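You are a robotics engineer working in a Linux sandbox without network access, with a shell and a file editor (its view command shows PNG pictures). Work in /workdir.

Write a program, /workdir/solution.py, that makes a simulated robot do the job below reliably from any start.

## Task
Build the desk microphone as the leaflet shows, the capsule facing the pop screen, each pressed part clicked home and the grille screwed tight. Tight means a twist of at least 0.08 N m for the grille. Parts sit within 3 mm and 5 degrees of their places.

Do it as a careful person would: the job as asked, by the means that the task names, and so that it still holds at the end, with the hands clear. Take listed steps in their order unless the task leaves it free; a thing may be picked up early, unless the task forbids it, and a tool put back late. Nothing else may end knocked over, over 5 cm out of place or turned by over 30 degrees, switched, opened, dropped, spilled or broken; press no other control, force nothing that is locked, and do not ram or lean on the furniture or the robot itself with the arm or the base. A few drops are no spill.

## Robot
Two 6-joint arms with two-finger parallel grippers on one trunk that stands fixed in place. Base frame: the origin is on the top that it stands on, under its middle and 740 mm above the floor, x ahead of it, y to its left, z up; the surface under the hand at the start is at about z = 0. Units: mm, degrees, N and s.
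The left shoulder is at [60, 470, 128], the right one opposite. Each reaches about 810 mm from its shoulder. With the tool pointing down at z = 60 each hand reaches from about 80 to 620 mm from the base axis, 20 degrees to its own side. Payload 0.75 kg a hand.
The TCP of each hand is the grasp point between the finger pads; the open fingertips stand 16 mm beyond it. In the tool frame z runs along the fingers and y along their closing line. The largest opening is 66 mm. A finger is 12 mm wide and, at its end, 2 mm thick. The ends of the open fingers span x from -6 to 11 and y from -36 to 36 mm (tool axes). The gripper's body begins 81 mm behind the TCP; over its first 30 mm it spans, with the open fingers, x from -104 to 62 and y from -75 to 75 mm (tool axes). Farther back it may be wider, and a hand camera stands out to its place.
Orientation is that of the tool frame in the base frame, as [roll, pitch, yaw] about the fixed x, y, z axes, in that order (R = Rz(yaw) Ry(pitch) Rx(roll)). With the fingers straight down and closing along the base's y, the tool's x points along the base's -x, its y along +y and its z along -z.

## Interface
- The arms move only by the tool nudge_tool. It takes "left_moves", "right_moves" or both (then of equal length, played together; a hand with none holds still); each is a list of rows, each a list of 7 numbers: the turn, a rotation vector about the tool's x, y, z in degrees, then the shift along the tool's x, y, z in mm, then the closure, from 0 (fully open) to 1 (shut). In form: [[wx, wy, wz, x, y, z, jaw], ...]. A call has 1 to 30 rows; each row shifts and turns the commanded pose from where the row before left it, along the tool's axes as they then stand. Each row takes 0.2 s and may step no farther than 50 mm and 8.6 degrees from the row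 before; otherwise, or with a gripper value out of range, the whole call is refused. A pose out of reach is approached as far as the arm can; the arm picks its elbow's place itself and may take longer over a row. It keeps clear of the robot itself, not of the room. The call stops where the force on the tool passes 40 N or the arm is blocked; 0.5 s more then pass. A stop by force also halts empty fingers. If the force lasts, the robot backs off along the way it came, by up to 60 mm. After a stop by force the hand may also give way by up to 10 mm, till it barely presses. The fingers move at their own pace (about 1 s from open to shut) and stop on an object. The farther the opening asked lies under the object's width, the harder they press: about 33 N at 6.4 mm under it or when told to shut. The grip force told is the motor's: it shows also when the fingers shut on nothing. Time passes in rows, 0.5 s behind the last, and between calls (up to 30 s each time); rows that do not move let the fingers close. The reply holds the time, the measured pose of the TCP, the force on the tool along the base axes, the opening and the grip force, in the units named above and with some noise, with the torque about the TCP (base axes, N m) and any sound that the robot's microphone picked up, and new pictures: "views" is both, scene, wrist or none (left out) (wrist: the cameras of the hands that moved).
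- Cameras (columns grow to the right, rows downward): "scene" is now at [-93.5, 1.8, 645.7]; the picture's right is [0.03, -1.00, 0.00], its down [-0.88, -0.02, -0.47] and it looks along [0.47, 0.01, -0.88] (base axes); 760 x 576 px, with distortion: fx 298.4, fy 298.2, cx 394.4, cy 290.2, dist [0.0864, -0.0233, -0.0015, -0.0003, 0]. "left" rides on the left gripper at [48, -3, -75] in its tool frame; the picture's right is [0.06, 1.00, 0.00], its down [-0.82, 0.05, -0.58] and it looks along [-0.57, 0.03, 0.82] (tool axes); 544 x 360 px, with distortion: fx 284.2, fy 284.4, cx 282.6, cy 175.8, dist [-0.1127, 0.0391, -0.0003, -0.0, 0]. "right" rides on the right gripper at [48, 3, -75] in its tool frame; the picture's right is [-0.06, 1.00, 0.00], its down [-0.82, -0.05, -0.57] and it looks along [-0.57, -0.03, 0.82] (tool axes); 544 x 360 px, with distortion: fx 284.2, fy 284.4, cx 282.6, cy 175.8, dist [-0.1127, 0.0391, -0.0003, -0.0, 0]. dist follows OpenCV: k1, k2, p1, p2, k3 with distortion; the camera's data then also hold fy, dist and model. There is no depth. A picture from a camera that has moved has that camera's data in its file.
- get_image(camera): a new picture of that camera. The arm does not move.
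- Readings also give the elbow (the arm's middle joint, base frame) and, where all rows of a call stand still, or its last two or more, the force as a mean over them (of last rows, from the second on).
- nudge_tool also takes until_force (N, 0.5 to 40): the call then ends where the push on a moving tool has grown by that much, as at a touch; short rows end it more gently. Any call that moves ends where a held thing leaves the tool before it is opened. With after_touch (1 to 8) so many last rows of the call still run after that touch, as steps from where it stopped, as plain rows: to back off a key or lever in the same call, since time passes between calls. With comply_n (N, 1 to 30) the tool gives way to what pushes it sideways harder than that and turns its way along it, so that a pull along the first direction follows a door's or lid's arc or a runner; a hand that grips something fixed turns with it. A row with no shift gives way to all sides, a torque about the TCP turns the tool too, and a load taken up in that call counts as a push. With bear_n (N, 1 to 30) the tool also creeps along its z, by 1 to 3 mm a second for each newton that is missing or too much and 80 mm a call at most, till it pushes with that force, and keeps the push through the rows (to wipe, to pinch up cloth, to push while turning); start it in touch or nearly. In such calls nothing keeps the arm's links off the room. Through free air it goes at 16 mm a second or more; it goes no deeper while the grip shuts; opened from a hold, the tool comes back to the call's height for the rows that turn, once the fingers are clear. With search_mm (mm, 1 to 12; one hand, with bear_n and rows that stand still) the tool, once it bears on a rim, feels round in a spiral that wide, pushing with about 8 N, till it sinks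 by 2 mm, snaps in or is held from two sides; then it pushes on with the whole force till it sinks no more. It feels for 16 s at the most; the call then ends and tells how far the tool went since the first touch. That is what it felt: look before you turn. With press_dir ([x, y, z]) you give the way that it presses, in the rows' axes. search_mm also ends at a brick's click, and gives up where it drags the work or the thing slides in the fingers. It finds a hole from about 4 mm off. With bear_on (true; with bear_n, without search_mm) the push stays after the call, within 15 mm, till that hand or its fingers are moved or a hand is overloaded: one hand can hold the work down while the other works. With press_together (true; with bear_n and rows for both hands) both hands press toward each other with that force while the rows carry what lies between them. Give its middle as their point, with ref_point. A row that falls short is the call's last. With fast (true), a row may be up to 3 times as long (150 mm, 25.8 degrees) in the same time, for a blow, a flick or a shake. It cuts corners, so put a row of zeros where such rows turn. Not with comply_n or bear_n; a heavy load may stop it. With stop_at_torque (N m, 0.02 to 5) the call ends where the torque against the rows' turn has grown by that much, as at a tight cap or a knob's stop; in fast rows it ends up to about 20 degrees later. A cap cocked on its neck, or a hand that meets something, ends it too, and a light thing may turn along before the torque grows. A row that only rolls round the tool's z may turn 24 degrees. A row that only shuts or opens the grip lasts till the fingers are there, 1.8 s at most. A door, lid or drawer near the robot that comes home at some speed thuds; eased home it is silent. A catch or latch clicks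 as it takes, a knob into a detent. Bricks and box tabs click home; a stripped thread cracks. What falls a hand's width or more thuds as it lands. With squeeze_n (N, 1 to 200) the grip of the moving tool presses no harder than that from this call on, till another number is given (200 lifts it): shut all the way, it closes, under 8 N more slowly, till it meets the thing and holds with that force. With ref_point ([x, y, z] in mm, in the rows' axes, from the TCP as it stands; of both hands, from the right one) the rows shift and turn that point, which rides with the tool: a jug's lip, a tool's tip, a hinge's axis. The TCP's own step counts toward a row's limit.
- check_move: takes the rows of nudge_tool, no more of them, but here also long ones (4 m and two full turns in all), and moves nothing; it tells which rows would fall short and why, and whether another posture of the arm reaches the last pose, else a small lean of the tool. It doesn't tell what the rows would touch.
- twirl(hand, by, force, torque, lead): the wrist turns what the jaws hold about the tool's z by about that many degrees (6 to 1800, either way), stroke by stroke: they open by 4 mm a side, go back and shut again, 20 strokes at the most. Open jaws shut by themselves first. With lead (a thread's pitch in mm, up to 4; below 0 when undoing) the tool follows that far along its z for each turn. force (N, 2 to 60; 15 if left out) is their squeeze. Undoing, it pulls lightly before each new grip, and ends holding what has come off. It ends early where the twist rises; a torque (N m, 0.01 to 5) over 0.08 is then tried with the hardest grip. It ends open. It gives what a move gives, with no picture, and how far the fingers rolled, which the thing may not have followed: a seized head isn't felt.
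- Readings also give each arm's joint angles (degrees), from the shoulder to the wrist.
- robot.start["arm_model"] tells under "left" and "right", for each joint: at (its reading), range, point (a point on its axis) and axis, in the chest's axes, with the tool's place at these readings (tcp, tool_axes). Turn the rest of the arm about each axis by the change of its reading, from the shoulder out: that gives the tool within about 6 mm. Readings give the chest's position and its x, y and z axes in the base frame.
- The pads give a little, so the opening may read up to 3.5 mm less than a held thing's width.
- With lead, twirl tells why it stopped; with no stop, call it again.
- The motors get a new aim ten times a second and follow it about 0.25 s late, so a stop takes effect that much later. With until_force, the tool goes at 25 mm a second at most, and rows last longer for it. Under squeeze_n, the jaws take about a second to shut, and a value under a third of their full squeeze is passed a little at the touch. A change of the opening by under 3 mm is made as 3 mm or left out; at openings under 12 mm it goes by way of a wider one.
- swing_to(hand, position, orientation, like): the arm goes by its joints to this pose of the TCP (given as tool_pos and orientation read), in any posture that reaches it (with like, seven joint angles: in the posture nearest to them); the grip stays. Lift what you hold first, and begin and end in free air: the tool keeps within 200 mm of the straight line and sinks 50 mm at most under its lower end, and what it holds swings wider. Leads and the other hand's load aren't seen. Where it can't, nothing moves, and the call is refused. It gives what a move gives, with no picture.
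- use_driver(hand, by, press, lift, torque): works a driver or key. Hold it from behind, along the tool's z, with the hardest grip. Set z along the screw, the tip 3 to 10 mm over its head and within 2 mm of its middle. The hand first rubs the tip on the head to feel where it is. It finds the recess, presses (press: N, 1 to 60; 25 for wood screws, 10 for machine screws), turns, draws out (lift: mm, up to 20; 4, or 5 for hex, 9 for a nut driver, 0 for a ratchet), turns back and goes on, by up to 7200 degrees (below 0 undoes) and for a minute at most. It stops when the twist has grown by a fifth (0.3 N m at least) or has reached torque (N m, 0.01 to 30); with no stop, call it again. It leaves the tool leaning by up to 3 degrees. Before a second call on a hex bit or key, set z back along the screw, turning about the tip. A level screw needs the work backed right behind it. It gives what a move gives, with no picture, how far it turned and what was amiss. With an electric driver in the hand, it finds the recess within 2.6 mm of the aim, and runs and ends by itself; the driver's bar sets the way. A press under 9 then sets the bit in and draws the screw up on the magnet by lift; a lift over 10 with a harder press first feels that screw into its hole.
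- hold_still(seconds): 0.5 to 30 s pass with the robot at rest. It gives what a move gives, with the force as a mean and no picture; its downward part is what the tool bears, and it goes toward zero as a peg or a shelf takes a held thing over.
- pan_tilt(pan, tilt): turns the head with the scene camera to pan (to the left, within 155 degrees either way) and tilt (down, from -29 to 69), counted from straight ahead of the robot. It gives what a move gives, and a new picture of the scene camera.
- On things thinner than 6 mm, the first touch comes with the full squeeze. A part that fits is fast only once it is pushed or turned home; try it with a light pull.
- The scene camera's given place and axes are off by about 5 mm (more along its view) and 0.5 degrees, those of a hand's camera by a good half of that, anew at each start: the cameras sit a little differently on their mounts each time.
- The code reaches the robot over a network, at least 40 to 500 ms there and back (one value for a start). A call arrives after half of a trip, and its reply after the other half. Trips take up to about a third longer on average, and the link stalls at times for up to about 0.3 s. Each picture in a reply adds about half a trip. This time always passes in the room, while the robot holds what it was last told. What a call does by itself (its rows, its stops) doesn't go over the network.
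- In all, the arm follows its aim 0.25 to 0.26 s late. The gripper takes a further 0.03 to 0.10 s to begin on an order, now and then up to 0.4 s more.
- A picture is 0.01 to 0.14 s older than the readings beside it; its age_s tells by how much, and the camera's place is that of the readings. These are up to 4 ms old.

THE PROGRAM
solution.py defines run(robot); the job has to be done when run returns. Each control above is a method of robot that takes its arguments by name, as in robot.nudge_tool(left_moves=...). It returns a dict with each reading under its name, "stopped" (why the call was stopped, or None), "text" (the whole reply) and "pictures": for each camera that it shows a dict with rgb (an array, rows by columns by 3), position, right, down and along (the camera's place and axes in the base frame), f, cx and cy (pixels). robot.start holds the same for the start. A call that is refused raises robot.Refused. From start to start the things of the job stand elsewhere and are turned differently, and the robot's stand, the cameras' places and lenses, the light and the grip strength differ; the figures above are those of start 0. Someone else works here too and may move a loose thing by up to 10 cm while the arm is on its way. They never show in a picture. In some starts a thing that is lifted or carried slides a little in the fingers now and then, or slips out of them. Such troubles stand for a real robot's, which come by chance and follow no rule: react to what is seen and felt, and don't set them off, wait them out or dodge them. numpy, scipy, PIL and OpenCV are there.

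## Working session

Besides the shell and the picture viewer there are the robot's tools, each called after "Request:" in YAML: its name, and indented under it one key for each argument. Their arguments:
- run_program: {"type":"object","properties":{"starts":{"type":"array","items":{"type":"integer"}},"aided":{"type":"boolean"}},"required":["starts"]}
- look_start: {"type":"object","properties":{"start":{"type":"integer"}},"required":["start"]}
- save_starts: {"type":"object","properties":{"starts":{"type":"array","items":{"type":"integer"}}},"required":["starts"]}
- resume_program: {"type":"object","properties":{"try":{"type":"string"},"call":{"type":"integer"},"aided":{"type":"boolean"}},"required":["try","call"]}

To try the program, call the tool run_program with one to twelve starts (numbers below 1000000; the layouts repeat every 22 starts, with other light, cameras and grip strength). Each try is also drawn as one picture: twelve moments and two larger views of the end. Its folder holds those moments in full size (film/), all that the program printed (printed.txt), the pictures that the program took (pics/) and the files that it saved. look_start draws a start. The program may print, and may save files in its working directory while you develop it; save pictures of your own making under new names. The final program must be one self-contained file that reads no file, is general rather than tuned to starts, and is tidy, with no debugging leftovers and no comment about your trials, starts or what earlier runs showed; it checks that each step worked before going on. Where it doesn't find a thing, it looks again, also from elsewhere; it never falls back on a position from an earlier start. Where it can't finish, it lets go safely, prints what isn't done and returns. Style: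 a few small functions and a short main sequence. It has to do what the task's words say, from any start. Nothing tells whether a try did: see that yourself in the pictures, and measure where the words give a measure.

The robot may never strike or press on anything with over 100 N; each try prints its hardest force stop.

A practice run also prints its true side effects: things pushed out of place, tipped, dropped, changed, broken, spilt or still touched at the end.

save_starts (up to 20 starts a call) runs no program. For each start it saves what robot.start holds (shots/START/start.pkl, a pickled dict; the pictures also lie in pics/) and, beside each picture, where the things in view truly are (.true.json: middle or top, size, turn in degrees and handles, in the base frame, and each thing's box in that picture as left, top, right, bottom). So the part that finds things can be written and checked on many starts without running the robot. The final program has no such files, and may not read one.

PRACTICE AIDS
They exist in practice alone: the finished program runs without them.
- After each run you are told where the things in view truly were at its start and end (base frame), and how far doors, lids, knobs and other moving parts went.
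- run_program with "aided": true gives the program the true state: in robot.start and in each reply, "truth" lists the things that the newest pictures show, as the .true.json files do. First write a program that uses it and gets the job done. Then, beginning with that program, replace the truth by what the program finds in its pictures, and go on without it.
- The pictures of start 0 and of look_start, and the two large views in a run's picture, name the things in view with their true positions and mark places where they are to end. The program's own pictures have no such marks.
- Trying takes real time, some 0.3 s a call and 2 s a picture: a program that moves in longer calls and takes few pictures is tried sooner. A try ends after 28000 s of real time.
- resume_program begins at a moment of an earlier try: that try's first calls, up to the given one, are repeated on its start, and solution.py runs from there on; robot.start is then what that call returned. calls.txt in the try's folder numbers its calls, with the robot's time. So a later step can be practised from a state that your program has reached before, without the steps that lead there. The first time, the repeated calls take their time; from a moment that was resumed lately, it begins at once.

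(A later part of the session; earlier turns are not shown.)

```bash
cd /workdir; for s in 57 59 60; do python3 dev/brief.py 032_start$s 10 34 | grep -v "look foot\|genexpr\|LOCATE\|INSPECT\|PICK" | cut -c1-210; done
```

```text
[611 1035] ==== 10 pop screen
[618 1046] placed pop screen [ 236. -252. 6.] lean 0 miss 3
fit189 look screen 0.70 -0.1 0.0 -0.1 -0.1 0.1 -0.3
[630 1046] plan 22.2 right w14 tip 91 tilt 45 46 [ 65. 26. 103. -22. 95. -20.] [ 66. 60. 44. 39. 57. -79.] to [249. 173. 19.]
fit190 look screen 0.74 -0.0 -0.0 -0.1 0.0 2.2 0.1
[637 1067] grip 0 -> 12.9 27.6
fit191 chec screen 0.75 -0.5 -0.3 0.4 -0.1 -0.3 -0.0 /0.80
[640 1071] SET_DOWN pop screen
fit195 chec screen 0.75 0.2 0.2 -0.0 -0.2 0.0 0.0 /0.77
[646 1090] press 4 settled [0.58 0.7 0.67][ 0.1 -0.1 -0. ]
      (0.2,0.1)2.9/0 (0.2,-0.1)1.6/1 (0.2,-0.2)0.4/4 (0.8,0.2)0.2/2 (0.6,-0.2)-1.2/5 (0.7,-0.2)-1.2/7 (0.7,-0.4)-1.2/16
[667 1114] placed pop screen [224. 211. 8.] lean 91 miss 13
fit197 look screen 0.67 -0.0 0.0 -0.0 0.1 -0.1 0.1
[671 1114] plan 12.0 left w7 tip None tilt 36 55 [59. 38. 83. -1. 95. 1.] [104. 15. 117. -71. 56. 124.] to [119. 42. 84.]
fit198 look screen 0.72 -0.0 -0.0 -0.0 -0.1 0.5 2.0
[684 1146] grip 0 -> 5.6 28.0
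fit199 chec screen 0.56 0.1 0.0 -0.1 0.0 0.1 0.4 /0.59
[687 1149] FIT_ON pop screen
fit203 chec screen 0.38 -0.1 0.1 0.0 -0.1 0.1 -0.1 /0.53 /0.51 /0.49 /0.51
fit209 chec screen 0.55 0.0 -0.0 -0.0 0.0 0.1 0.0 /0.56
[694 1168] press 16.7 settled [ 0.4 0.18 -0.28][-0.2 -0.2 0.1]
      (-0.1,-0.1)14.7/2 (0.3,-0.6)12.5/3 (0.6,-1.3)12.8/5 (0.9,-1.9)12.7/9 (1.2,-1.9)12.7/15
[634 1088] ==== 10 pop screen
[641 1099] placed pop screen [ 263. -318. 6.] lean 0 miss 4
fit176 look screen 0.77 0.1 -0.0 0.0 0.0 -0.1 0.1
[643 1099] plan 8.7 right w7 tip None tilt 65 65 [ 10. 22. 114. 34. 101. 27.] [53. 44. 71. 66. 81. 69.] to [232. 53. 97.]
fit177 look screen 0.66 0.0 -0.0 0.0 -0.8 -1.6 0.2
[650 1113] grip 0 -> 5.8 32.2 /0.53 /0.62
[653 1116] FIT_ON pop screen
fit182 chec screen 0.57 0.0 0.1 0.0 -0.0 0.2 -0.0 /0.62
fit185 chec screen 0.59 0.0 0.0 -0.0 -0.0 -0.0 0.0 /0.59
[661 1134] press 15.6 settled [-0.24 -1.79 -1.35][-0.2 0.3 1.1]
      (1.2,0.3)15.4/6 (1.5,0.2)14.2/13 (1.7,0.2)14.2/12
fit188 chec screen 0.60 -0.3 0.1 -0.0 -0.1 -0.3 0.0 /0.60
fit191 chec screen 0.59 -0.0 0.0 -0.0 -0.0 -0.0 0.0 /0.60
[675 1155] press 20.9 settled [ 0.22 -0.02 3.87][ 0.2 0.3 -0. ]
      (0.4,0.3)19.5/7 (0.7,0.7)18.6/8 (0.7,0.8)18.3/8 (1.2,0.1)14.4/12 (1.5,0.3)14.3/11 (1.1,0.5)13.2/12 (1.1,0.5)13.1/14
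fit194 chec screen 0.52 -1.1 0.2 0.0 -0.3 -1.1 0.1 /0.55 /0.54 /0.40 /0.39
fit200 chec screen 0.57 0.0 0.1 -0.0 -0.0 0.1 -0.1 /0.59
[689 1171] press 23.3 settled [ 3.12 -1.28 6.29][-0.5 -0.3 0.2]
      (0.2,0.1)23.0/5 (0.2,-0.6)20.8/6 (0.3,-0.8)20.6/8 (-0.0,-2.5)17.2/6 (1.2,-1.8)16.3/8 (1.2,-1.7)15.0/10 (0.8,-1.5)14.9/13
fit203 chec screen 0.47 0.4 0.0 -0.1 0.0 0.5 -0.1 /0.55 /0.55 /0.43 /0.41
fit209 chec screen 0.54 -0.0 0.0 -0.0 -0.0 -0.0 -0.0 /0.55 /0.54 /0.37 /0.41
[651 1204] ==== 10 pop screen
[658 1215] placed pop screen [ 257. -300. 6.] lean 0 miss 2
fit206 look screen 0.80 -0.0 0.0 -0.0 -0.0 0.0 -0.0
[660 1215] plan 6.4 right w7 tip None tilt 65 65 [ 4. 16. 125. 47. 92. 34.] [55. 44. 70. 67. 86. 69.] to [186. 50. 97.]
fit207 look screen 0.63 -0.1 -0.1 0.0 -0.1 0.8 -0.1
[670 1237] grip 0 -> 5.7 33.3 /0.59 /0.61
[673 1241] FIT_ON pop screen
fit212 chec screen 0.50 0.0 0.2 -0.0 -0.2 -0.1 -0.0 /0.58
fit215 chec screen 0.58 0.0 -0.0 0.0 0.0 -0.0 0.0 /0.58
[681 1259] press 16.0 settled [ 2.04 -0.68 -1.01][-0.2 -0.1 0.2]
      (0.2,0.2)15.0/8 (0.3,0.1)14.9/8 (0.8,0.5)14.6/12 (0.9,0.6)14.6/20
fit218 chec screen 0.56 -0.0 -0.0 0.0 0.0 0.0 0.0 /0.57
fit221 chec screen 0.56 0.0 0.0 0.0 -0.0 0.0 0.0 /0.58
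[695 1279] press 17.8 settled [0.02 0.5 0.82][-0.2 0.3 0.2]
      (0.5,-0.1)16.8/8 (0.6,-0.1)16.6/7 (0.6,-1.1)14.4/8 (0.4,-1.0)14.4/11 (0.4,-1.0)14.3/13
fit224 chec screen 0.54 -0.3 0.1 0.0 -0.1 -0.3 0.0 /0.58 /0.60 /0.31 /0.54
fit230 chec screen 0.57 -0.0 0.0 0.0 -0.0 0.0 0.0 /0.60
[708 1296] press 19.9 settled [-0.42 1.01 2.87][-0.5 0.6 0.9]
      (0.2,0.0)19.7/6 (0.9,-0.8)17.4/8 (1.1,-1.2)15.9/8 (1.2,-1.1)15.8/7 (1.0,-1.4)15.4/12 (1.0,-1.4)15.3/15
fit233 chec screen 0.55 -0.1 0.0 0.0 -0.0 -0.1 -0.1 /0.56
fit236 chec screen 0.50 -0.1 0.0 0.0 -0.0 -0.0 0.1 /0.58
```

```bash
cd /workdir && cp -r src tmp/src_032 && wc -l src/* && cat src/10_geometry.py src/20_shapes.py
```

```text
   84 src/10_geometry.py
  129 src/20_shapes.py
  194 src/30_pictures.py
  191 src/40_parts.py
   57 src/50_belief.py
  228 src/60_arm.py
  195 src/70_bench.py
  254 src/75_finding.py
  133 src/80_plans.py
  196 src/85_steps.py
   83 src/90_main.py
 1744 total
"""Builds the desk microphone from its leaflet.

Things are found by fitting their outlines to the pictures. Every fit also calibrates the arms,
whose readings are some degrees off. Lengths are in mm, angles in degrees, poses are 4 x 4 matrices.
"""
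import functools
import itertools
import re
from dataclasses import dataclass

import cv2
import numpy as np
from scipy.sparse.csgraph import dijkstra
from scipy.spatial.transform import Rotation


class Trouble(Exception):
    """A step did not work; the text tells how."""


# ---------------------------------------------------------------- poses

X, Y, Z = np.eye(3)


def unit(v):
    v = np.asarray(v, float)
    return v / np.maximum(np.linalg.norm(v, axis=-1, keepdims=True), 1e-9)


def pose(place=(0, 0, 0), axes=np.eye(3)):
    T = np.eye(4)
    T[:3, :3], T[:3, 3] = axes, place
    return T


def shift(x=0, y=0, z=0):
    return pose((x, y, z))


def turn(axis, degrees):
    """The turn about X, Y or Z; an array of angles gives an array of poses."""
    i, j = (np.argmax(axis) + np.array([1, 2])) % 3
    a = np.radians(degrees)
    T = np.zeros(np.shape(a) + (4, 4)) + np.eye(4)
    T[..., i, i], T[..., i, j], T[..., j, i], T[..., j, j] = np.cos(a), -np.sin(a), np.sin(a), np.cos(a)
    return T


def twist(v):
    """The pose given by a rotation vector and a shift."""
    return pose(v[3:], Rotation.from_rotvec(v[:3], degrees=True).as_matrix())


def untwist(T):
    return np.r_[Rotation.from_matrix(T[:3, :3]).as_rotvec(degrees=True), T[:3, 3]]


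def inv(T):
    return np.linalg.inv(T)


def between(A, B):
    """The twist that leads from A to B, in the axes of A."""
    return untwist(inv(A) @ B)


def angle_between(A, B):
    return np.degrees(Rotation.from_matrix((inv(A) @ B)[..., :3, :3]).magnitude())


def apply(T, points):
    return np.asarray(points) @ np.swapaxes(T[..., :3, :3], -1, -2) + T[..., None, :3, 3]


def heading(v):
    return np.degrees(np.arctan2(v[1], v[0]))


def lean(T):
    """How far the z axis of a pose is from upright."""
    return np.degrees(np.arccos(np.clip(T[..., 2, 2], -1, 1)))


# ---------------------------------------------------------------- shapes

class Solid:
    """A cylinder (size: diameter) or a box (size: two sides) that reaches from z0 to z1 in its frame.

    bevel rounds its edges, bore opens a round hole in its top, and with z0 = z1 it is a mere mark on a
    surface. weight, crease and base tell how well its outline, its inner edges and its lower edge show.
    """

    def __init__(self, size, z0, z1, frame=np.eye(4), bevel=0.4, bore=0, weight=1.0, crease=1.0, base=1.0):
        self.round = np.isscalar(size)
        self.half = np.r_[np.broadcast_to(size, 2), z1 - z0] / 2
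        self.frame = frame @ shift(z=(z0 + z1) / 2)
        self.mark = z0 == z1
        self.bevel = 0 if self.mark else bevel
        self.bore, self.weight, self.crease, self.base = bore, weight, crease, base
        self.edges = self.rims() if self.round else self.box_edges()

    def moved(self, T):
        twin = object.__new__(Solid)
        twin.__dict__ = dict(self.__dict__, frame=T @ self.frame)
        return twin

    @staticmethod
    def spots(half):
        """Evenly spread places along an edge."""
        n = int(np.clip(round(half / 1.2), 3, 30))
        return half * np.linspace(-1, 1, 2 * n + 1)[1::2, None]

    @staticmethod
    def pack(edges):
        """Rows of points, tangents and the normals of the two faces that meet there."""
        return np.concatenate([np.stack(np.broadcast_arrays(*edge)) for edge in edges], 1)

    def rims(self):
        r, _, h = self.half - self.bevel
        out = turn(Z, np.linspace(0, 360, 12 + 2 * int(r), endpoint=False))[:, :3, 0]
        along = np.cross(Z, out)
        edges = [(r * out + up * h * Z, along, up * Z, out) for up in ((1,) if self.mark else (1, -1))]
        if self.bore:
            edges.append((self.bore / 2 * out + h * Z, along, Z, unit(Z - out)))
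        return self.pack(edges)

    def box_edges(self):
        h, E = self.half - self.bevel, np.eye(3)
        return self.pack([(self.spots(h[i]) * E[i] + a * h[j] * E[j] + b * h[k] * E[k], E[i], b * E[k], a * E[j])
                          for i, j, k in ((0, 1, 2), (1, 0, 2), (2, 0, 1)) for a in (1, -1) for b in (1, -1)
                          if not self.mark or (k == 2 and b == 1)])

    def corners(self):
        """Points that span the solid, in its frame."""
        if self.round:
            return np.vstack([turn(Z, np.arange(0, 360, 30))[:, :3, :3] @ (self.half * [1, 0, up]) for up in (1, -1)])
        return self.half * np.array(list(itertools.product((1, -1), repeat=3)))

    def limbs(self, eye):
        """The two lines where the side of a cylinder turns away from the eye."""
        r, _, h = self.half - self.bevel
        wide = np.degrees(np.arccos(self.half[0] / max(np.hypot(*eye[:2]), self.half[0])))
        return self.pack([(r * out + self.spots(0.9 * h) * Z, Z, out, out)
                          for out in turn(Z, heading(eye) + np.array([wide, -wide]))[:, :3, 0]])

    def outline(self, eye):
        """Points on the edges as the eye sees them, with their tangents and weights."""
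        eye = (eye - self.frame[:3, 3]) @ self.frame[:3, :3]
        p, t, a, b = np.hstack([self.edges, self.limbs(eye)]) if self.round and not self.mark else self.edges
        sight = unit(eye - p)
        fa, fb = (a * sight).sum(1), (b * sight).sum(1)
        limb, crease = (a == b).all(1), (fa > 0) & (fb > 0)
        bulge = np.where((crease | limb)[:, None], a + b, a * abs(fb)[:, None] + b * abs(fa)[:, None])
        w = np.where(crease, self.crease * np.clip(4 * np.minimum(fa, fb), 0, 1), (fa > 0) | (fb > 0))
        w = np.where(limb, np.clip(4 * np.hypot(sight[:, 0], sight[:, 1]) - 0.4, 0, 1), w)
        w = (fa > 0.15) if self.mark else w * np.where(a[:, 2] < 0, self.base, 1)
        return apply(self.frame, p + self.bevel * unit(bulge)), t @ self.frame[:3, :3].T, self.weight * w

    def hides(self, points, eye, grow=-0.4):
        """Which of the points lie behind this solid."""
        if self.mark:
            return np.zeros(len(points), bool)
        o, d = (eye - self.frame[:3, 3]) @ self.frame[:3, :3], (points - eye) @ self.frame[:3, :3] + 1e-9
        h = self.half + grow
        ends = np.sort([(-h - o) / d, (h - o) / d], 0)
        near, far = ends[0].max(1), ends[1].min(1)
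        if self.round:
            a, b = (d[:, :2] ** 2).sum(1), d[:, :2] @ o[:2]
            root = np.sqrt(np.maximum(b * b - a * (o[:2] @ o[:2] - h[0] ** 2), 0))
            near, far = np.maximum(near, (-b - root) / a), np.minimum(far, (-b + root) / a)
        entry, end = (np.linalg.norm(o[:2] + d[:, :2] * k, axis=1) for k in (near[:, None], 1))
        hollow = np.maximum(entry, end) < self.bore / 2 - grow * (self.bore > 0)
        return (near < far) & (near < 1) & (far > 0) & ~hollow

    def distance(self, points):
        """Signed distance of points from this solid."""
        p = abs((points - self.frame[:3, 3]) @ self.frame[:3, :3])
        if self.round:
            p = np.stack([np.hypot(p[..., 0], p[..., 1]), p[..., 2]], -1)
        p = p - self.half[-p.shape[-1]:]
        return np.linalg.norm(np.maximum(p, 0), axis=-1) + np.minimum(p.max(-1), 0)


class Wire:
    """Straight edges that always show, each given by its ends."""

    def __init__(self, lines):
        self.points = np.concatenate([np.linspace(a, b, 18)[1:-1] for a, b in lines])
        self.tangents = np.repeat([unit(b - a) for a, b in lines], 16, 0)

    def outline(self, eye):
        return self.points, self.tangents, np.ones(len(self.points))

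    def hides(self, points, eye):
        return np.zeros(len(points), bool)


def moved(shape, T):
    return [solid.moved(T) for solid in shape]


def outline(shape, eye):
    """The edges of a list of solids; what they hide of each other has no weight."""
    lines = [solid.outline(eye) for solid in shape]
    owner = np.repeat(np.arange(len(shape)), [len(line[0]) for line in lines])
    p, t, w = (np.concatenate(column) for column in zip(*lines))
    p, t, w, owner = p[w > 0], t[w > 0], w[w > 0], owner[w > 0]
    for k, solid in enumerate(shape):
        w = w * ((owner == k) | ~solid.hides(p, eye))
    return p, t, w
```

```bash
cd /workdir && cat src/30_pictures.py src/40_parts.py
```

```text
# ---------------------------------------------------------------- pictures

SEEN, UNSEEN = 0.2, 0.3  # the share of an outline that has to lie on edges, and that of one out of view
FINGER = np.array([[17.4, 19.7, -25], [9.2, 2.1, 16], [9.2, 0, 16], [-0.5, 0, 16], [-22.7, 6.1, -45]])


def finger_corners(opening):
    return [(FINGER + Y * opening / 2) * [1, side, 1] for side in (1, -1)]


class Picture:
    """One camera picture, with the means to fit shapes to its edges. Poses here are in the camera's frame."""

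    def __init__(self, data):
        self.rgb = data['rgb']
        axes = Rotation.from_matrix(np.column_stack([data['right'], data['down'], data['along']])).as_matrix()
        self.camera = pose(data['position'], axes)
        self.lens = np.array([[data['f'], 0, data['cx']], [0, data['fy'], data['cy']], [0, 0, 1]])
        self.distortion = np.asarray(data['dist'], float)
        self.tone = np.sqrt(cv2.GaussianBlur(self.rgb.astype(np.float32), (0, 0), 0.7) + 4)
        self.light = cv2.GaussianBlur((self.rgb.astype(np.float32) / 255) ** 2.2, (0, 0), 0.7)
        self.free = np.ones(self.rgb.shape[:2], np.uint8)
        self.maps = None

    def project(self, points):
        k1, k2, p1, p2, k3 = self.distortion
        x, y = (points[..., :2] / np.maximum(points[..., 2:], 5)).T
        r = np.minimum(x * x + y * y, 2.5)
        g = 1 + r * (k1 + r * (k2 + r * k3))
        g += 2 * np.clip(p1 * y + p2 * x, -0.01, 0.01)
        bent = np.array([x * g + p2 * r, y * g + p1 * r])
        return bent.T * np.diag(self.lens)[:2] + self.lens[:2, 2]

    def rays(self, pixels):
        xy = cv2.undistortPoints(np.asarray(pixels, float).reshape(-1, 1, 2), self.lens, self.distortion)[:, 0]
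        return np.c_[xy, np.ones(len(xy))]

    def shows(self, pixels, depths=np.inf):
        """Which of the pixels lie in the picture and not behind the fingers."""
        u, v = np.round(pixels).astype(int).T
        height, width = self.free.shape
        inside = (u.clip(3, width - 4) == u) & (v.clip(3, height - 4) == v)
        return inside & ((self.free[v % height, u % width] > 0) | (depths < 50))

    def mask_fingers(self, hand, opening):
        for corners, aside in zip(finger_corners(opening), (2000, -2000)):
            uv = self.project(apply(hand, corners))
            out = uv[1] + 1.6 * (uv[0] - uv[1])
            shade = np.int32([[out, *uv[1:4], uv[3] + 1.6 * (uv[4] - uv[3]), [aside, 900], [aside, out[1]]]])
            cv2.fillPoly(self.free, shade, 0)
            cv2.polylines(self.free, shade, True, 0, 7)

    def silhouette(self, shape, T):
        mask = np.zeros_like(self.free)
        for solid in shape:
            corners = apply(T @ solid.frame, solid.corners())
            if corners[:, 2].max() > 20:
                cv2.fillConvexPoly(mask, cv2.convexHull(self.project(corners).round().astype(np.int32)), 1)
        return mask

    def tints(self, bare):
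        """For each pixel: how much lighter, redder and bluer it is than the bare pixels, and the first squared."""
        logs = np.log(self.tone ** 2 + 4)
        red, green, blue = np.moveaxis(logs - np.median(logs[bare], 0), 2, 0)
        light = (red + green + blue) / 3
        return np.dstack([light, red - green, blue - green, light ** 2])

    def trace(self, shape, T, cover=()):
        """The edge points that should show, with their pixels, normals and weights; very near ones count more."""
        eye = inv(T)[:3, 3]
        p, t, w = outline(shape, eye)
        seen = apply(T, p)
        for solid in cover:
            w = w * ~solid.hides(seen, np.zeros(3), 1.0)
        uv = self.project(seen)
        normal = unit(self.project(apply(T, p + 0.1 * t)) - uv)[:, ::-1] * [1, -1]
        keep = (w > 0.02) & self.shows(uv, seen[:, 2]) & (seen[:, 2] > 20)
        return p[keep], uv[keep], normal[keep], w[keep] * np.maximum(105 / seen[keep, 2], 1)

    def nearest_edges(self, uv, normal, spread):
        """For each pixel, how far along its normal the likeliest edge lies and how clear it is.

        Edges are chosen by tone, so that dark ones count, and placed by light, so that blur does not move them.
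        """
        reach = np.ceil(2.5 * spread) + 2.5
        steps = np.arange(-reach, reach + 0.01, 0.5)
        across = np.array([-1.2, 0, 1.2])[:, None] * (normal[:, ::-1] * [1, -1])[:, None, None]
        at = (uv[:, None, None] + steps[:, None, None] * normal[:, None, None] + across).reshape(len(uv), -1, 2)
        slopes = []
        for image in (self.tone, self.light):
            line = cv2.remap(image, at.astype(np.float32), None, cv2.INTER_LINEAR, borderMode=cv2.BORDER_REPLICATE)
            line = line.reshape(len(uv), -1, 3, 3).mean(2)
            change = line[:, 2:] - line[:, :-2]
            slope = np.sqrt(change.mean(2) ** 2 + 3 * change.var(2))
            slopes.append((slope[:, :-2], slope[:, 1:-1], slope[:, 2:]))
        rows, steps = np.arange(len(uv)), steps[2:-2]
        a, b, c = slopes[0]
        merit = ((b >= a) & (b > c)) * np.sqrt(np.maximum(b - 0.04, 0)) * np.exp(-0.5 * (steps / spread) ** 2)
        chosen = merit.argmax(1)
        clear = (merit.max(1) > 0) * (1 - 0.04 / (b[rows, chosen] ** 2 + 0.04))
        a, b, c = slopes[1]
        nearness = ((b >= a) & (b > c)) * np.maximum(1.6 - abs(steps - steps[chosen, None]), 0)
        peak = rows, nearness.argmax(1)
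        exact = steps[peak[1]] + (a - c)[peak] / 4 / np.minimum((a - 2 * b + c)[peak], -1e-9)
        return np.where(nearness.max(1) > 0, exact, steps[chosen]), clear

    def edge_maps(self):
        """How much each pixel looks like an edge, for twelve directions."""
        if self.maps is None:
            tone = cv2.GaussianBlur(self.tone, (0, 0), 0.8)
            gx, gy = (cv2.Sobel(tone, cv2.CV_32F, k, 1 - k, scale=1 / 8) for k in (1, 0))
            xx, xy, yy = (gx * gx).mean(2), (gx * gy).mean(2), (gy * gy).mean(2)
            slopes = np.sqrt([abs(xx * c * c + 2 * xy * c * s + yy * s * s)
                              for c, s in np.float32(turn(Z, np.arange(0, 180, 15))[:, :2, 0])])
            maps = np.tanh(np.maximum(slopes - np.roll(slopes, 6, 0), 0) / 0.2)
            self.maps = np.where(self.free > 0, maps, np.float32(0.15))
        return self.maps

    def votes(self, shape, T, reach, cover=()):
        """How well the outline matches when shifted by up to reach pixels, and its middle pixel."""
        _, uv, normal, w = self.trace(shape, T, cover)
        size = 2 * reach + 1
        total = np.zeros((size, size), np.float32)
        if len(uv) < 10:
            return total, self.lens[:2, 2]
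        maps, (height, width) = self.edge_maps(), self.free.shape
        for (u, v), k, weight in zip(np.round(uv).astype(int) - reach, np.round(heading(normal.T) / 15) % 12, w):
            patch = maps[int(k), max(v, 0):v + size, max(u, 0):u + size]
            total[max(-v, 0):height - v, max(-u, 0):width - u] += np.float32(weight) * (patch - np.float32(0.15))
        return total / w.sum(), uv.mean(0)

    def slide(self, shape, T, reach, cover=()):
        """The best shift of the whole outline across the picture: its score and the pose."""
        votes, middle = self.votes(shape, T, reach, cover)
        step = np.array(np.unravel_index(votes.argmax(), votes.shape))[::-1] - reach
        a, b = unit(self.rays([middle, middle + step]))
        return votes.max(), twist(np.r_[np.degrees(np.cross(a, b)), 0, 0, 0]) @ T

    def slot_turn(self, T, length, cover=()):
        """By how much T has to be turned for the straight edges round its origin to run along its y axis."""
        turns = np.arange(-90, 90, 0.5)
        grid = np.stack(np.meshgrid(np.linspace(-4.5, 4.5, 31), np.linspace(-0.5, 0.5, 27) * length, [0]), -1)
        points = apply(T @ turn(Z, turns), grid.reshape(-1, 3))
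        pixels, few = self.project(points), points[::30, ::10].reshape(-1, 3)
        hidden = ~self.shows(self.project(few)) | np.any([solid.hides(few, np.zeros(3)) for solid in cover], 0)
        if hidden.mean() > 0.1 or T[:3, 2] @ unit(T[:3, 3]) > -0.35:
            return 0
        tones = cv2.remap(self.tone.mean(2), pixels.astype(np.float32), None, cv2.INTER_CUBIC)
        return turns[(np.diff(tones.reshape(-1, 27, 31).mean(1)) ** 2).sum(1).argmax()]

    def motion(self, T, points):
        """How the pixels of the points move with each of the six twists of T."""
        nudged = [points + 0.01 * np.radians(np.cross(axis, points)) for axis in np.eye(3)]
        nudged += [points + 0.01 * axis for axis in np.eye(3)]
        return np.stack([self.project(apply(T, p)) - self.project(apply(T, points)) for p in nudged], -1) / 0.01

    def refine(self, shape, T, prior, covariance, spreads=(4, 3, 2, 1.5, 1.2, 1.2), cover=()):
        """Draws the outline onto the edges: the share that found one, the pose and its covariance.

        Where little of the outline is in view, the share tends to UNSEEN.
        """
        known = inv(covariance)
        for spread in spreads:
            p, uv, normal, weight = self.trace(shape, T, cover)
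            if len(p) < 10:
                return UNSEEN, prior, covariance
            offset, clear = self.nearest_edges(uv, normal, spread)
            J, strayed, step = np.einsum('ni,nij->nj', normal, self.motion(T, p)), between(prior, T), np.zeros(6)
            for _ in range(5):
                w = weight * clear / (1 + ((offset - J @ step) / (0.6 * spread)) ** 2) ** 2
                H = J.T * w @ J / 4 + known
                step = np.linalg.solve(H, J.T * w @ offset / 4 - known @ strayed)
            T = T @ twist(step)
        return (w.sum() + 10 * UNSEEN) / (weight.sum() + 10), T, inv(H)

    def fit(self, shape, prior, covariance, cover=(), tries=40):
        """Searches all the poses that the covariance allows; gives what refine gives."""
        points = self.trace(shape, prior, cover)[0]
        if len(points) < 10:
            return UNSEEN, prior, covariance
        motion = self.motion(prior, points)
        blur = np.sqrt(np.einsum('nij,jk,nik->ni', motion, covariance, motion).max())
        starts = [prior]
        if blur > 1.5:
            draws = np.random.default_rng(0).multivariate_normal(np.zeros(6), covariance, min(tries, int(3 * blur)))
            middle = motion.mean(0)
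            draws -= draws @ middle.T @ inv(middle @ covariance @ middle.T) @ middle @ covariance
            reach = int(min(3 * blur + 2, 110))
            slid = [self.slide(shape, prior @ twist(v), reach, cover) for v in (np.zeros(6), *draws)]
            starts += [T for _, T in sorted(slid, key=lambda s: -s[0])[:4]]
        fits = [self.refine(shape, T, prior, covariance, cover=cover) for T in starts]
        return max(fits, key=lambda f: f[0] - 0.002 * between(prior, f[1]) @ inv(covariance) @ between(prior, f[1]))


# ---------------------------------------------------------------- the things of the job

PAD = np.array([3.0, 0, 9])  # the middle of the finger pads in the tool frame
TIP = np.array([4.5, 0, 12.3])  # where they take hold of something that lies flat
END = np.array([4.4, 0, 16])  # the end of the shut fingers
WIDEST, SPARE = 66, 16  # how far the fingers open, and how much wider than a part
ANY_TURN = np.arange(0, 360, 15)
HALF_TURN = np.array([0, 180])
ANY_SIDE = range(0, 180, 15)
UPRIGHT, SLANTED, FLAT = (0, 15, -15, 30, -30), (45, -45, 55, -55), (65, -65, 75, -75, 90, -90)
BEYOND = (105, -105, 120, -120)
POST, SHAFT, SOCKET = shift(35, 0), shift(-12, -32), shift(-60, 0)
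PLATE = 18  # the height of the foot's plate


@dataclass(eq=False)
class Grasp:
    pose: np.ndarray  # of the tool, in the frame of the part
    width: float
    cost: float = 0

    @property
    def opening(self):
        return min(self.width + SPARE, WIDEST) if self.width else 0


def pinches(lowest, width, tilts=UPRIGHT, sides=(0,), frame=np.eye(4), cost=0, at=PAD):
    """Grasps across a part's axis whose fingertips stay above lowest."""
    return [Grasp(frame @ shift(z=lowest + 7 * np.cos(np.radians(t)) + 6.5 * abs(np.sin(np.radians(t))))
                  @ turn(Z, side) @ turn(Y, 180 + t) @ shift(*-at), width, cost + (abs(t) - abs(tilts[0])) / 25)
            for side in sides for t in tilts]


def rim_pinches(tilts, rolls=(0,), middle=28.8, width=32):
    """Grasps across the capsule's disc, which lies flat at first, or along the whole capsule."""
    return [Grasp(shift(z=middle) @ turn(X, roll) @ turn(Y, 180 + way * t) @ shift(*-TIP), width)
            for t in tilts for roll in rolls for way in (1, -1)]


def overturned(height):
    return shift(z=height) @ turn(X, 180)


@dataclass(eq=False)
class Thing:
    """Something on the bench. Its frame has z up, as it stands in the finished microphone."""
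    name: str
    shape: list
    turns: np.ndarray  # the turns about z that leave it the same
    tint: tuple  # how much lighter, redder and bluer than the table it looks, and how patchy
    tips: tuple = (0,)  # by how much it can be tipped over and rest on the table, the usual way first
    seat: np.ndarray = None  # its pose on the foot
    depth: float = 0  # how far it slides onto its seat
    above: float = 0  # how much higher it has to pass on its way there
    clicks: bool = False
    screws: bool = False
    grasps: list = ()  # for putting it in place
    spare: list = ()  # for turning it over
    squeeze: float = 200
    play: float = 4  # how far above its seat it may stand until it is pressed or screwed home
    berth: np.ndarray = None  # its pose in the rack, if it comes there
    slot: tuple = ()  # the height and the length of the slot in its top
    grain: list = ()  # lines that its reflections run along
    rolls: tuple = ()  # by how much it may have rolled over sideways after a fall

    # what is found out about it
    home: bool = False  # whether it was heard to click or felt to be tight
    fitted: tuple = ()  # the solids of the parts that it bears
    laid: tuple = ()  # the tip in which it was laid down
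    astray: bool = False  # whether it may have fallen, any way up
    not_at: tuple = ()  # places where it only seemed to be
    views: tuple = ()  # the tool poses from which it was looked at
    score: float = 0  # how well it showed from the head
    rest: np.ndarray = None  # its pose relative to its spot
    spot: object = None  # x, y, yaw, and how far it is raised and leans

    def pose(self):
        x, y, yaw, z, *leaning = self.spot.value
        return shift(x, y, z) @ turn(Z, yaw) @ twist([*leaning, 0, 0, 0, 0]) @ self.rest

    def solids(self):
        return [*self.shape, *self.fitted]

    def points(self):
        return np.vstack([apply(solid.frame, solid.corners()) for solid in self.shape])

    def middle(self):
        return apply(self.pose(), self.points()).mean(0)

    def fit(self, picture, prior, covariance, cover, tries=40):
        """As Picture.fit, with the turn taken from the slot where there is one."""
        quality, T, covariance = picture.fit(self.solids(), prior, covariance, cover, tries)
        if self.slot:
            T = T @ turn(Z, picture.slot_turn(T @ shift(z=self.slot[0]), self.slot[1], cover))
        return quality, T, covariance

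    def plainness(self):
        """A key to sort by: colourful things are easier to find than grey ones, and large ones than small ones."""
        return np.abs(self.tint[:3]).sum() < 0.4, -np.ptp(self.points(), axis=0).prod()

    def turn_shows(self, tip):
        """Whether its turn about its own axis is known well enough when it is tipped over by so much."""
        return tip < 30 or 0 not in self.tips or len(self.turns) > 2

    def resting(self, tip, axis=Y):
        """Its pose on the table, tipped over by so much, with its middle over the origin."""
        points = apply(turn(axis, tip), self.points())
        middle = (points.min(0) + points.max(0)) / 2
        return shift(-middle[0], -middle[1] * axis[0], -points[:, 2].min() * (tip != 0)) @ turn(axis, tip)

    def rests(self):
        """The ways in which it may now rest on the table."""
        if self.astray:
            return [self.resting(tip) for tip in self.tips] + [self.resting(roll, X) for roll in self.rolls]
        return [self.resting(tip) for tip in self.laid or self.tips[:self.berth is None]]


def make_foot():
    return Thing('foot', [
        Solid((180.3, 110.3), 2.2, 19, bevel=5, crease=0), Solid(12, 19, 59.7, POST, weight=0.5, base=0),
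        Solid((8.1, 8.1), 59.7, 73.7, POST, base=0), Solid(10.9, 19, 20.3, SHAFT, weight=0.5),
        Solid(5.9, 20.3, 29, SHAFT, weight=0.5, base=0), Solid((18.1, 18.1), 19, 33.6, SOCKET, weight=0.7, base=0.3),
        Solid((9.2, 9.2), 33.6, 33.6, SOCKET)], np.array([0]), (-0.75, -0.05, 0.1, 0.2))


def make_rack():
    return Thing('rack', [Solid((150, 60), 0, 20)], HALF_TURN, (-0.2, 0.2, -0.25, 0.25))


def make_leaflet():
    sheet = shift(0, -96) @ turn(X, -27)
    return Thing('leaflet', [Solid((420, 4), 0, 297, sheet, crease=0),
                             Solid((110, 68), 2, 2, sheet @ shift(140, 0, 44) @ turn(X, 90), weight=0.5)],
                 np.array([0]), (0.1, 0, 0, 0.6))


def make_parts():
    """The parts in the order of the leaflet."""
    disc, ring = shift(z=28.8) @ turn(Y, 90), shift(z=159.4) @ turn(Y, 90)
    return [
        Thing('gain knob', [Solid(22.5, 0, 17.4, crease=0), Solid(18.3, 17.4, 17.4)],
              ANY_TURN, (-0.05, 0.1, -0.3, 0.25), (0, 90, 180), SHAFT @ shift(z=20.2), depth=9, clicks=True,
              grasps=pinches(3, 23),
              spare=pinches(1.5, 23, SLANTED + FLAT) + pinches(1.5, 23, SLANTED, frame=overturned(17.4))),
        Thing('stem tube', [Solid(22, 0, 29.6, bore=13.1)],
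              ANY_TURN, (-0.35, 0, 0, 0.3), (0, 90), POST @ shift(z=18), depth=56,
              grasps=pinches(10, 22), spare=pinches(9, 22, SLANTED + FLAT)),
        Thing('rubber damper', [Solid(38, 0, 12.2, bore=13.1)],
              ANY_TURN, (-0.45, 0.75, -0.1, 0.3), (0, 90), POST @ shift(z=47.3), depth=26.7, squeeze=11,
              grasps=pinches(1.5, 38), spare=pinches(1.5, 38, SLANTED + FLAT)),
        Thing('bottom cup', [Solid(49.9, 0, 7.8), Solid(43, 7.8, 24.5, base=0.3), Solid(39.9, 26, 26),
                             Solid((2.3, 27), 24.7, 24.7, weight=2.5)],
              HALF_TURN, (-0.1, -0.03, 0.04, 0.25), (0, 101, 180), POST @ shift(z=60), depth=14, clicks=True,
              slot=(25.4, 27), grasps=pinches(10, 43, sides=ANY_SIDE),
              spare=pinches(9.5, 43, SLANTED + FLAT, ANY_SIDE) + pinches(12, 50, SLANTED, ANY_SIDE, overturned(26))),
        Thing('circuit board', [Solid((1.6, 26), 0, 62, bevel=0.2, crease=0.3),
                                Solid((11.7, 17.7), 35.7, 54, crease=0.5)],
              HALF_TURN, (-0.6, 0.4, -0.2, 0.3), (88,), POST @ shift(z=78), depth=8, clicks=True, play=3,
              berth=shift(-55, 0, 6.2),
              grasps=pinches(38, 26, UPRIGHT + SLANTED + FLAT, at=TIP) + pinches(39, 12, sides=(90,), cost=6),
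              spare=pinches(38, 26, BEYOND, at=TIP)),
        Thing('brass band', [Solid(53.1, 0, 10.3, bore=44)],
              ANY_TURN, (-0.5, 0.08, -0.25, 0.25), (0, 90), POST @ shift(z=68), depth=18, above=56,
              grasps=pinches(1.5, 53), spare=pinches(1.5, 53, SLANTED + FLAT)),
        Thing('body sleeve', [Solid(49.9, 0, 63.5, bore=43.9)],
              ANY_TURN, (-0.8, -0.6, 0.13, 0.5), (0, 90), POST @ shift(z=78), depth=8, above=56,
              grasps=pinches(38, 50), spare=pinches(26, 50, SLANTED + FLAT)),
        Thing('capsule deck', [Solid(43, 0, 6.5, weight=0.3), Solid(50.3, 6.5, 16), Solid(41.7, 16, 23.3, base=0.3),
                               Solid((4.8, 13), 23, 23, weight=5)],
              HALF_TURN, (-1.05, 0, 0.07, 0.25), (0, 90, 180), POST @ shift(z=135), depth=7, clicks=True,
              slot=(23, 15), grasps=pinches(7, 50, sides=ANY_SIDE),
              spare=pinches(4, 50, SLANTED + FLAT, ANY_SIDE) + pinches(4, 50, SLANTED, ANY_SIDE, overturned(23.3))),
        Thing('capsule', [Solid(31.8, -6.1, 6.1, disc, crease=0.5), Solid((11.9, 17.9), 7.1, 13.8, crease=0.5),
                          Solid((4.2, 12), 0, 7.1, crease=0.5), Solid(24.6, 6.1, 6.1, disc, weight=0.5),
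                          Solid(24.6, 6.1, 6.1, disc @ turn(Y, 180), weight=0.5)],
              HALF_TURN, (-0.25, 0.15, -0.55, 0.3), (90,), POST @ shift(z=151.3), depth=7, clicks=True,
              rolls=(71,), grasps=rim_pinches((45, 60, 75)) + pinches(20, 12, SLANTED + FLAT, (90,), cost=1),
              spare=rim_pinches((75, 90, 105, 120), (0, 25)) + rim_pinches((75, 90, 105, 120), (90,), 22.3, 45)),
        Thing('grille', [Solid(50, -13.2, 0, turn(X, 180), bore=42), Solid(49, 1, 65, bevel=14.5, crease=0, base=0)],
              ANY_TURN, (-0.2, 0, 0.03, 0.45), (90, 0), POST @ shift(z=151), depth=10, above=38, screws=True, play=6.5,
              grain=[Wire(apply(turn(Z, ANY_TURN[::2]), [[24.5, 0, 18], [24.5, 0, 54]]))],
              grasps=pinches(24, 49, UPRIGHT + SLANTED + FLAT)),
        Thing('pop screen', [Solid((8, 8), 0, 14), Solid((13.8, 13.8), 14, 43.6, crease=0.4),
                             Solid(6.9, 43.6, 114, base=0), Solid(92.5, -4.5, 4.5, ring, bevel=4.5, crease=0)],
              HALF_TURN, (-0.8, -0.03, 0.1, 0.3), (91,), SOCKET @ shift(z=19.6), depth=14, above=8, clicks=True,
              berth=shift(50, 0, 6.2),
              grasps=pinches(26, 14, SLANTED + FLAT, (0, 90)) + pinches(26, 14, SLANTED + FLAT, cost=3, at=TIP)
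              + [grasp for z in (47, 67, 87) for grasp in pinches(z, 7, SLANTED + FLAT, ANY_SIDE, cost=z / 20)],
              spare=pinches(26, 14, BEYOND, (90,), at=TIP) + pinches(26, 14, BEYOND, at=TIP))]
```

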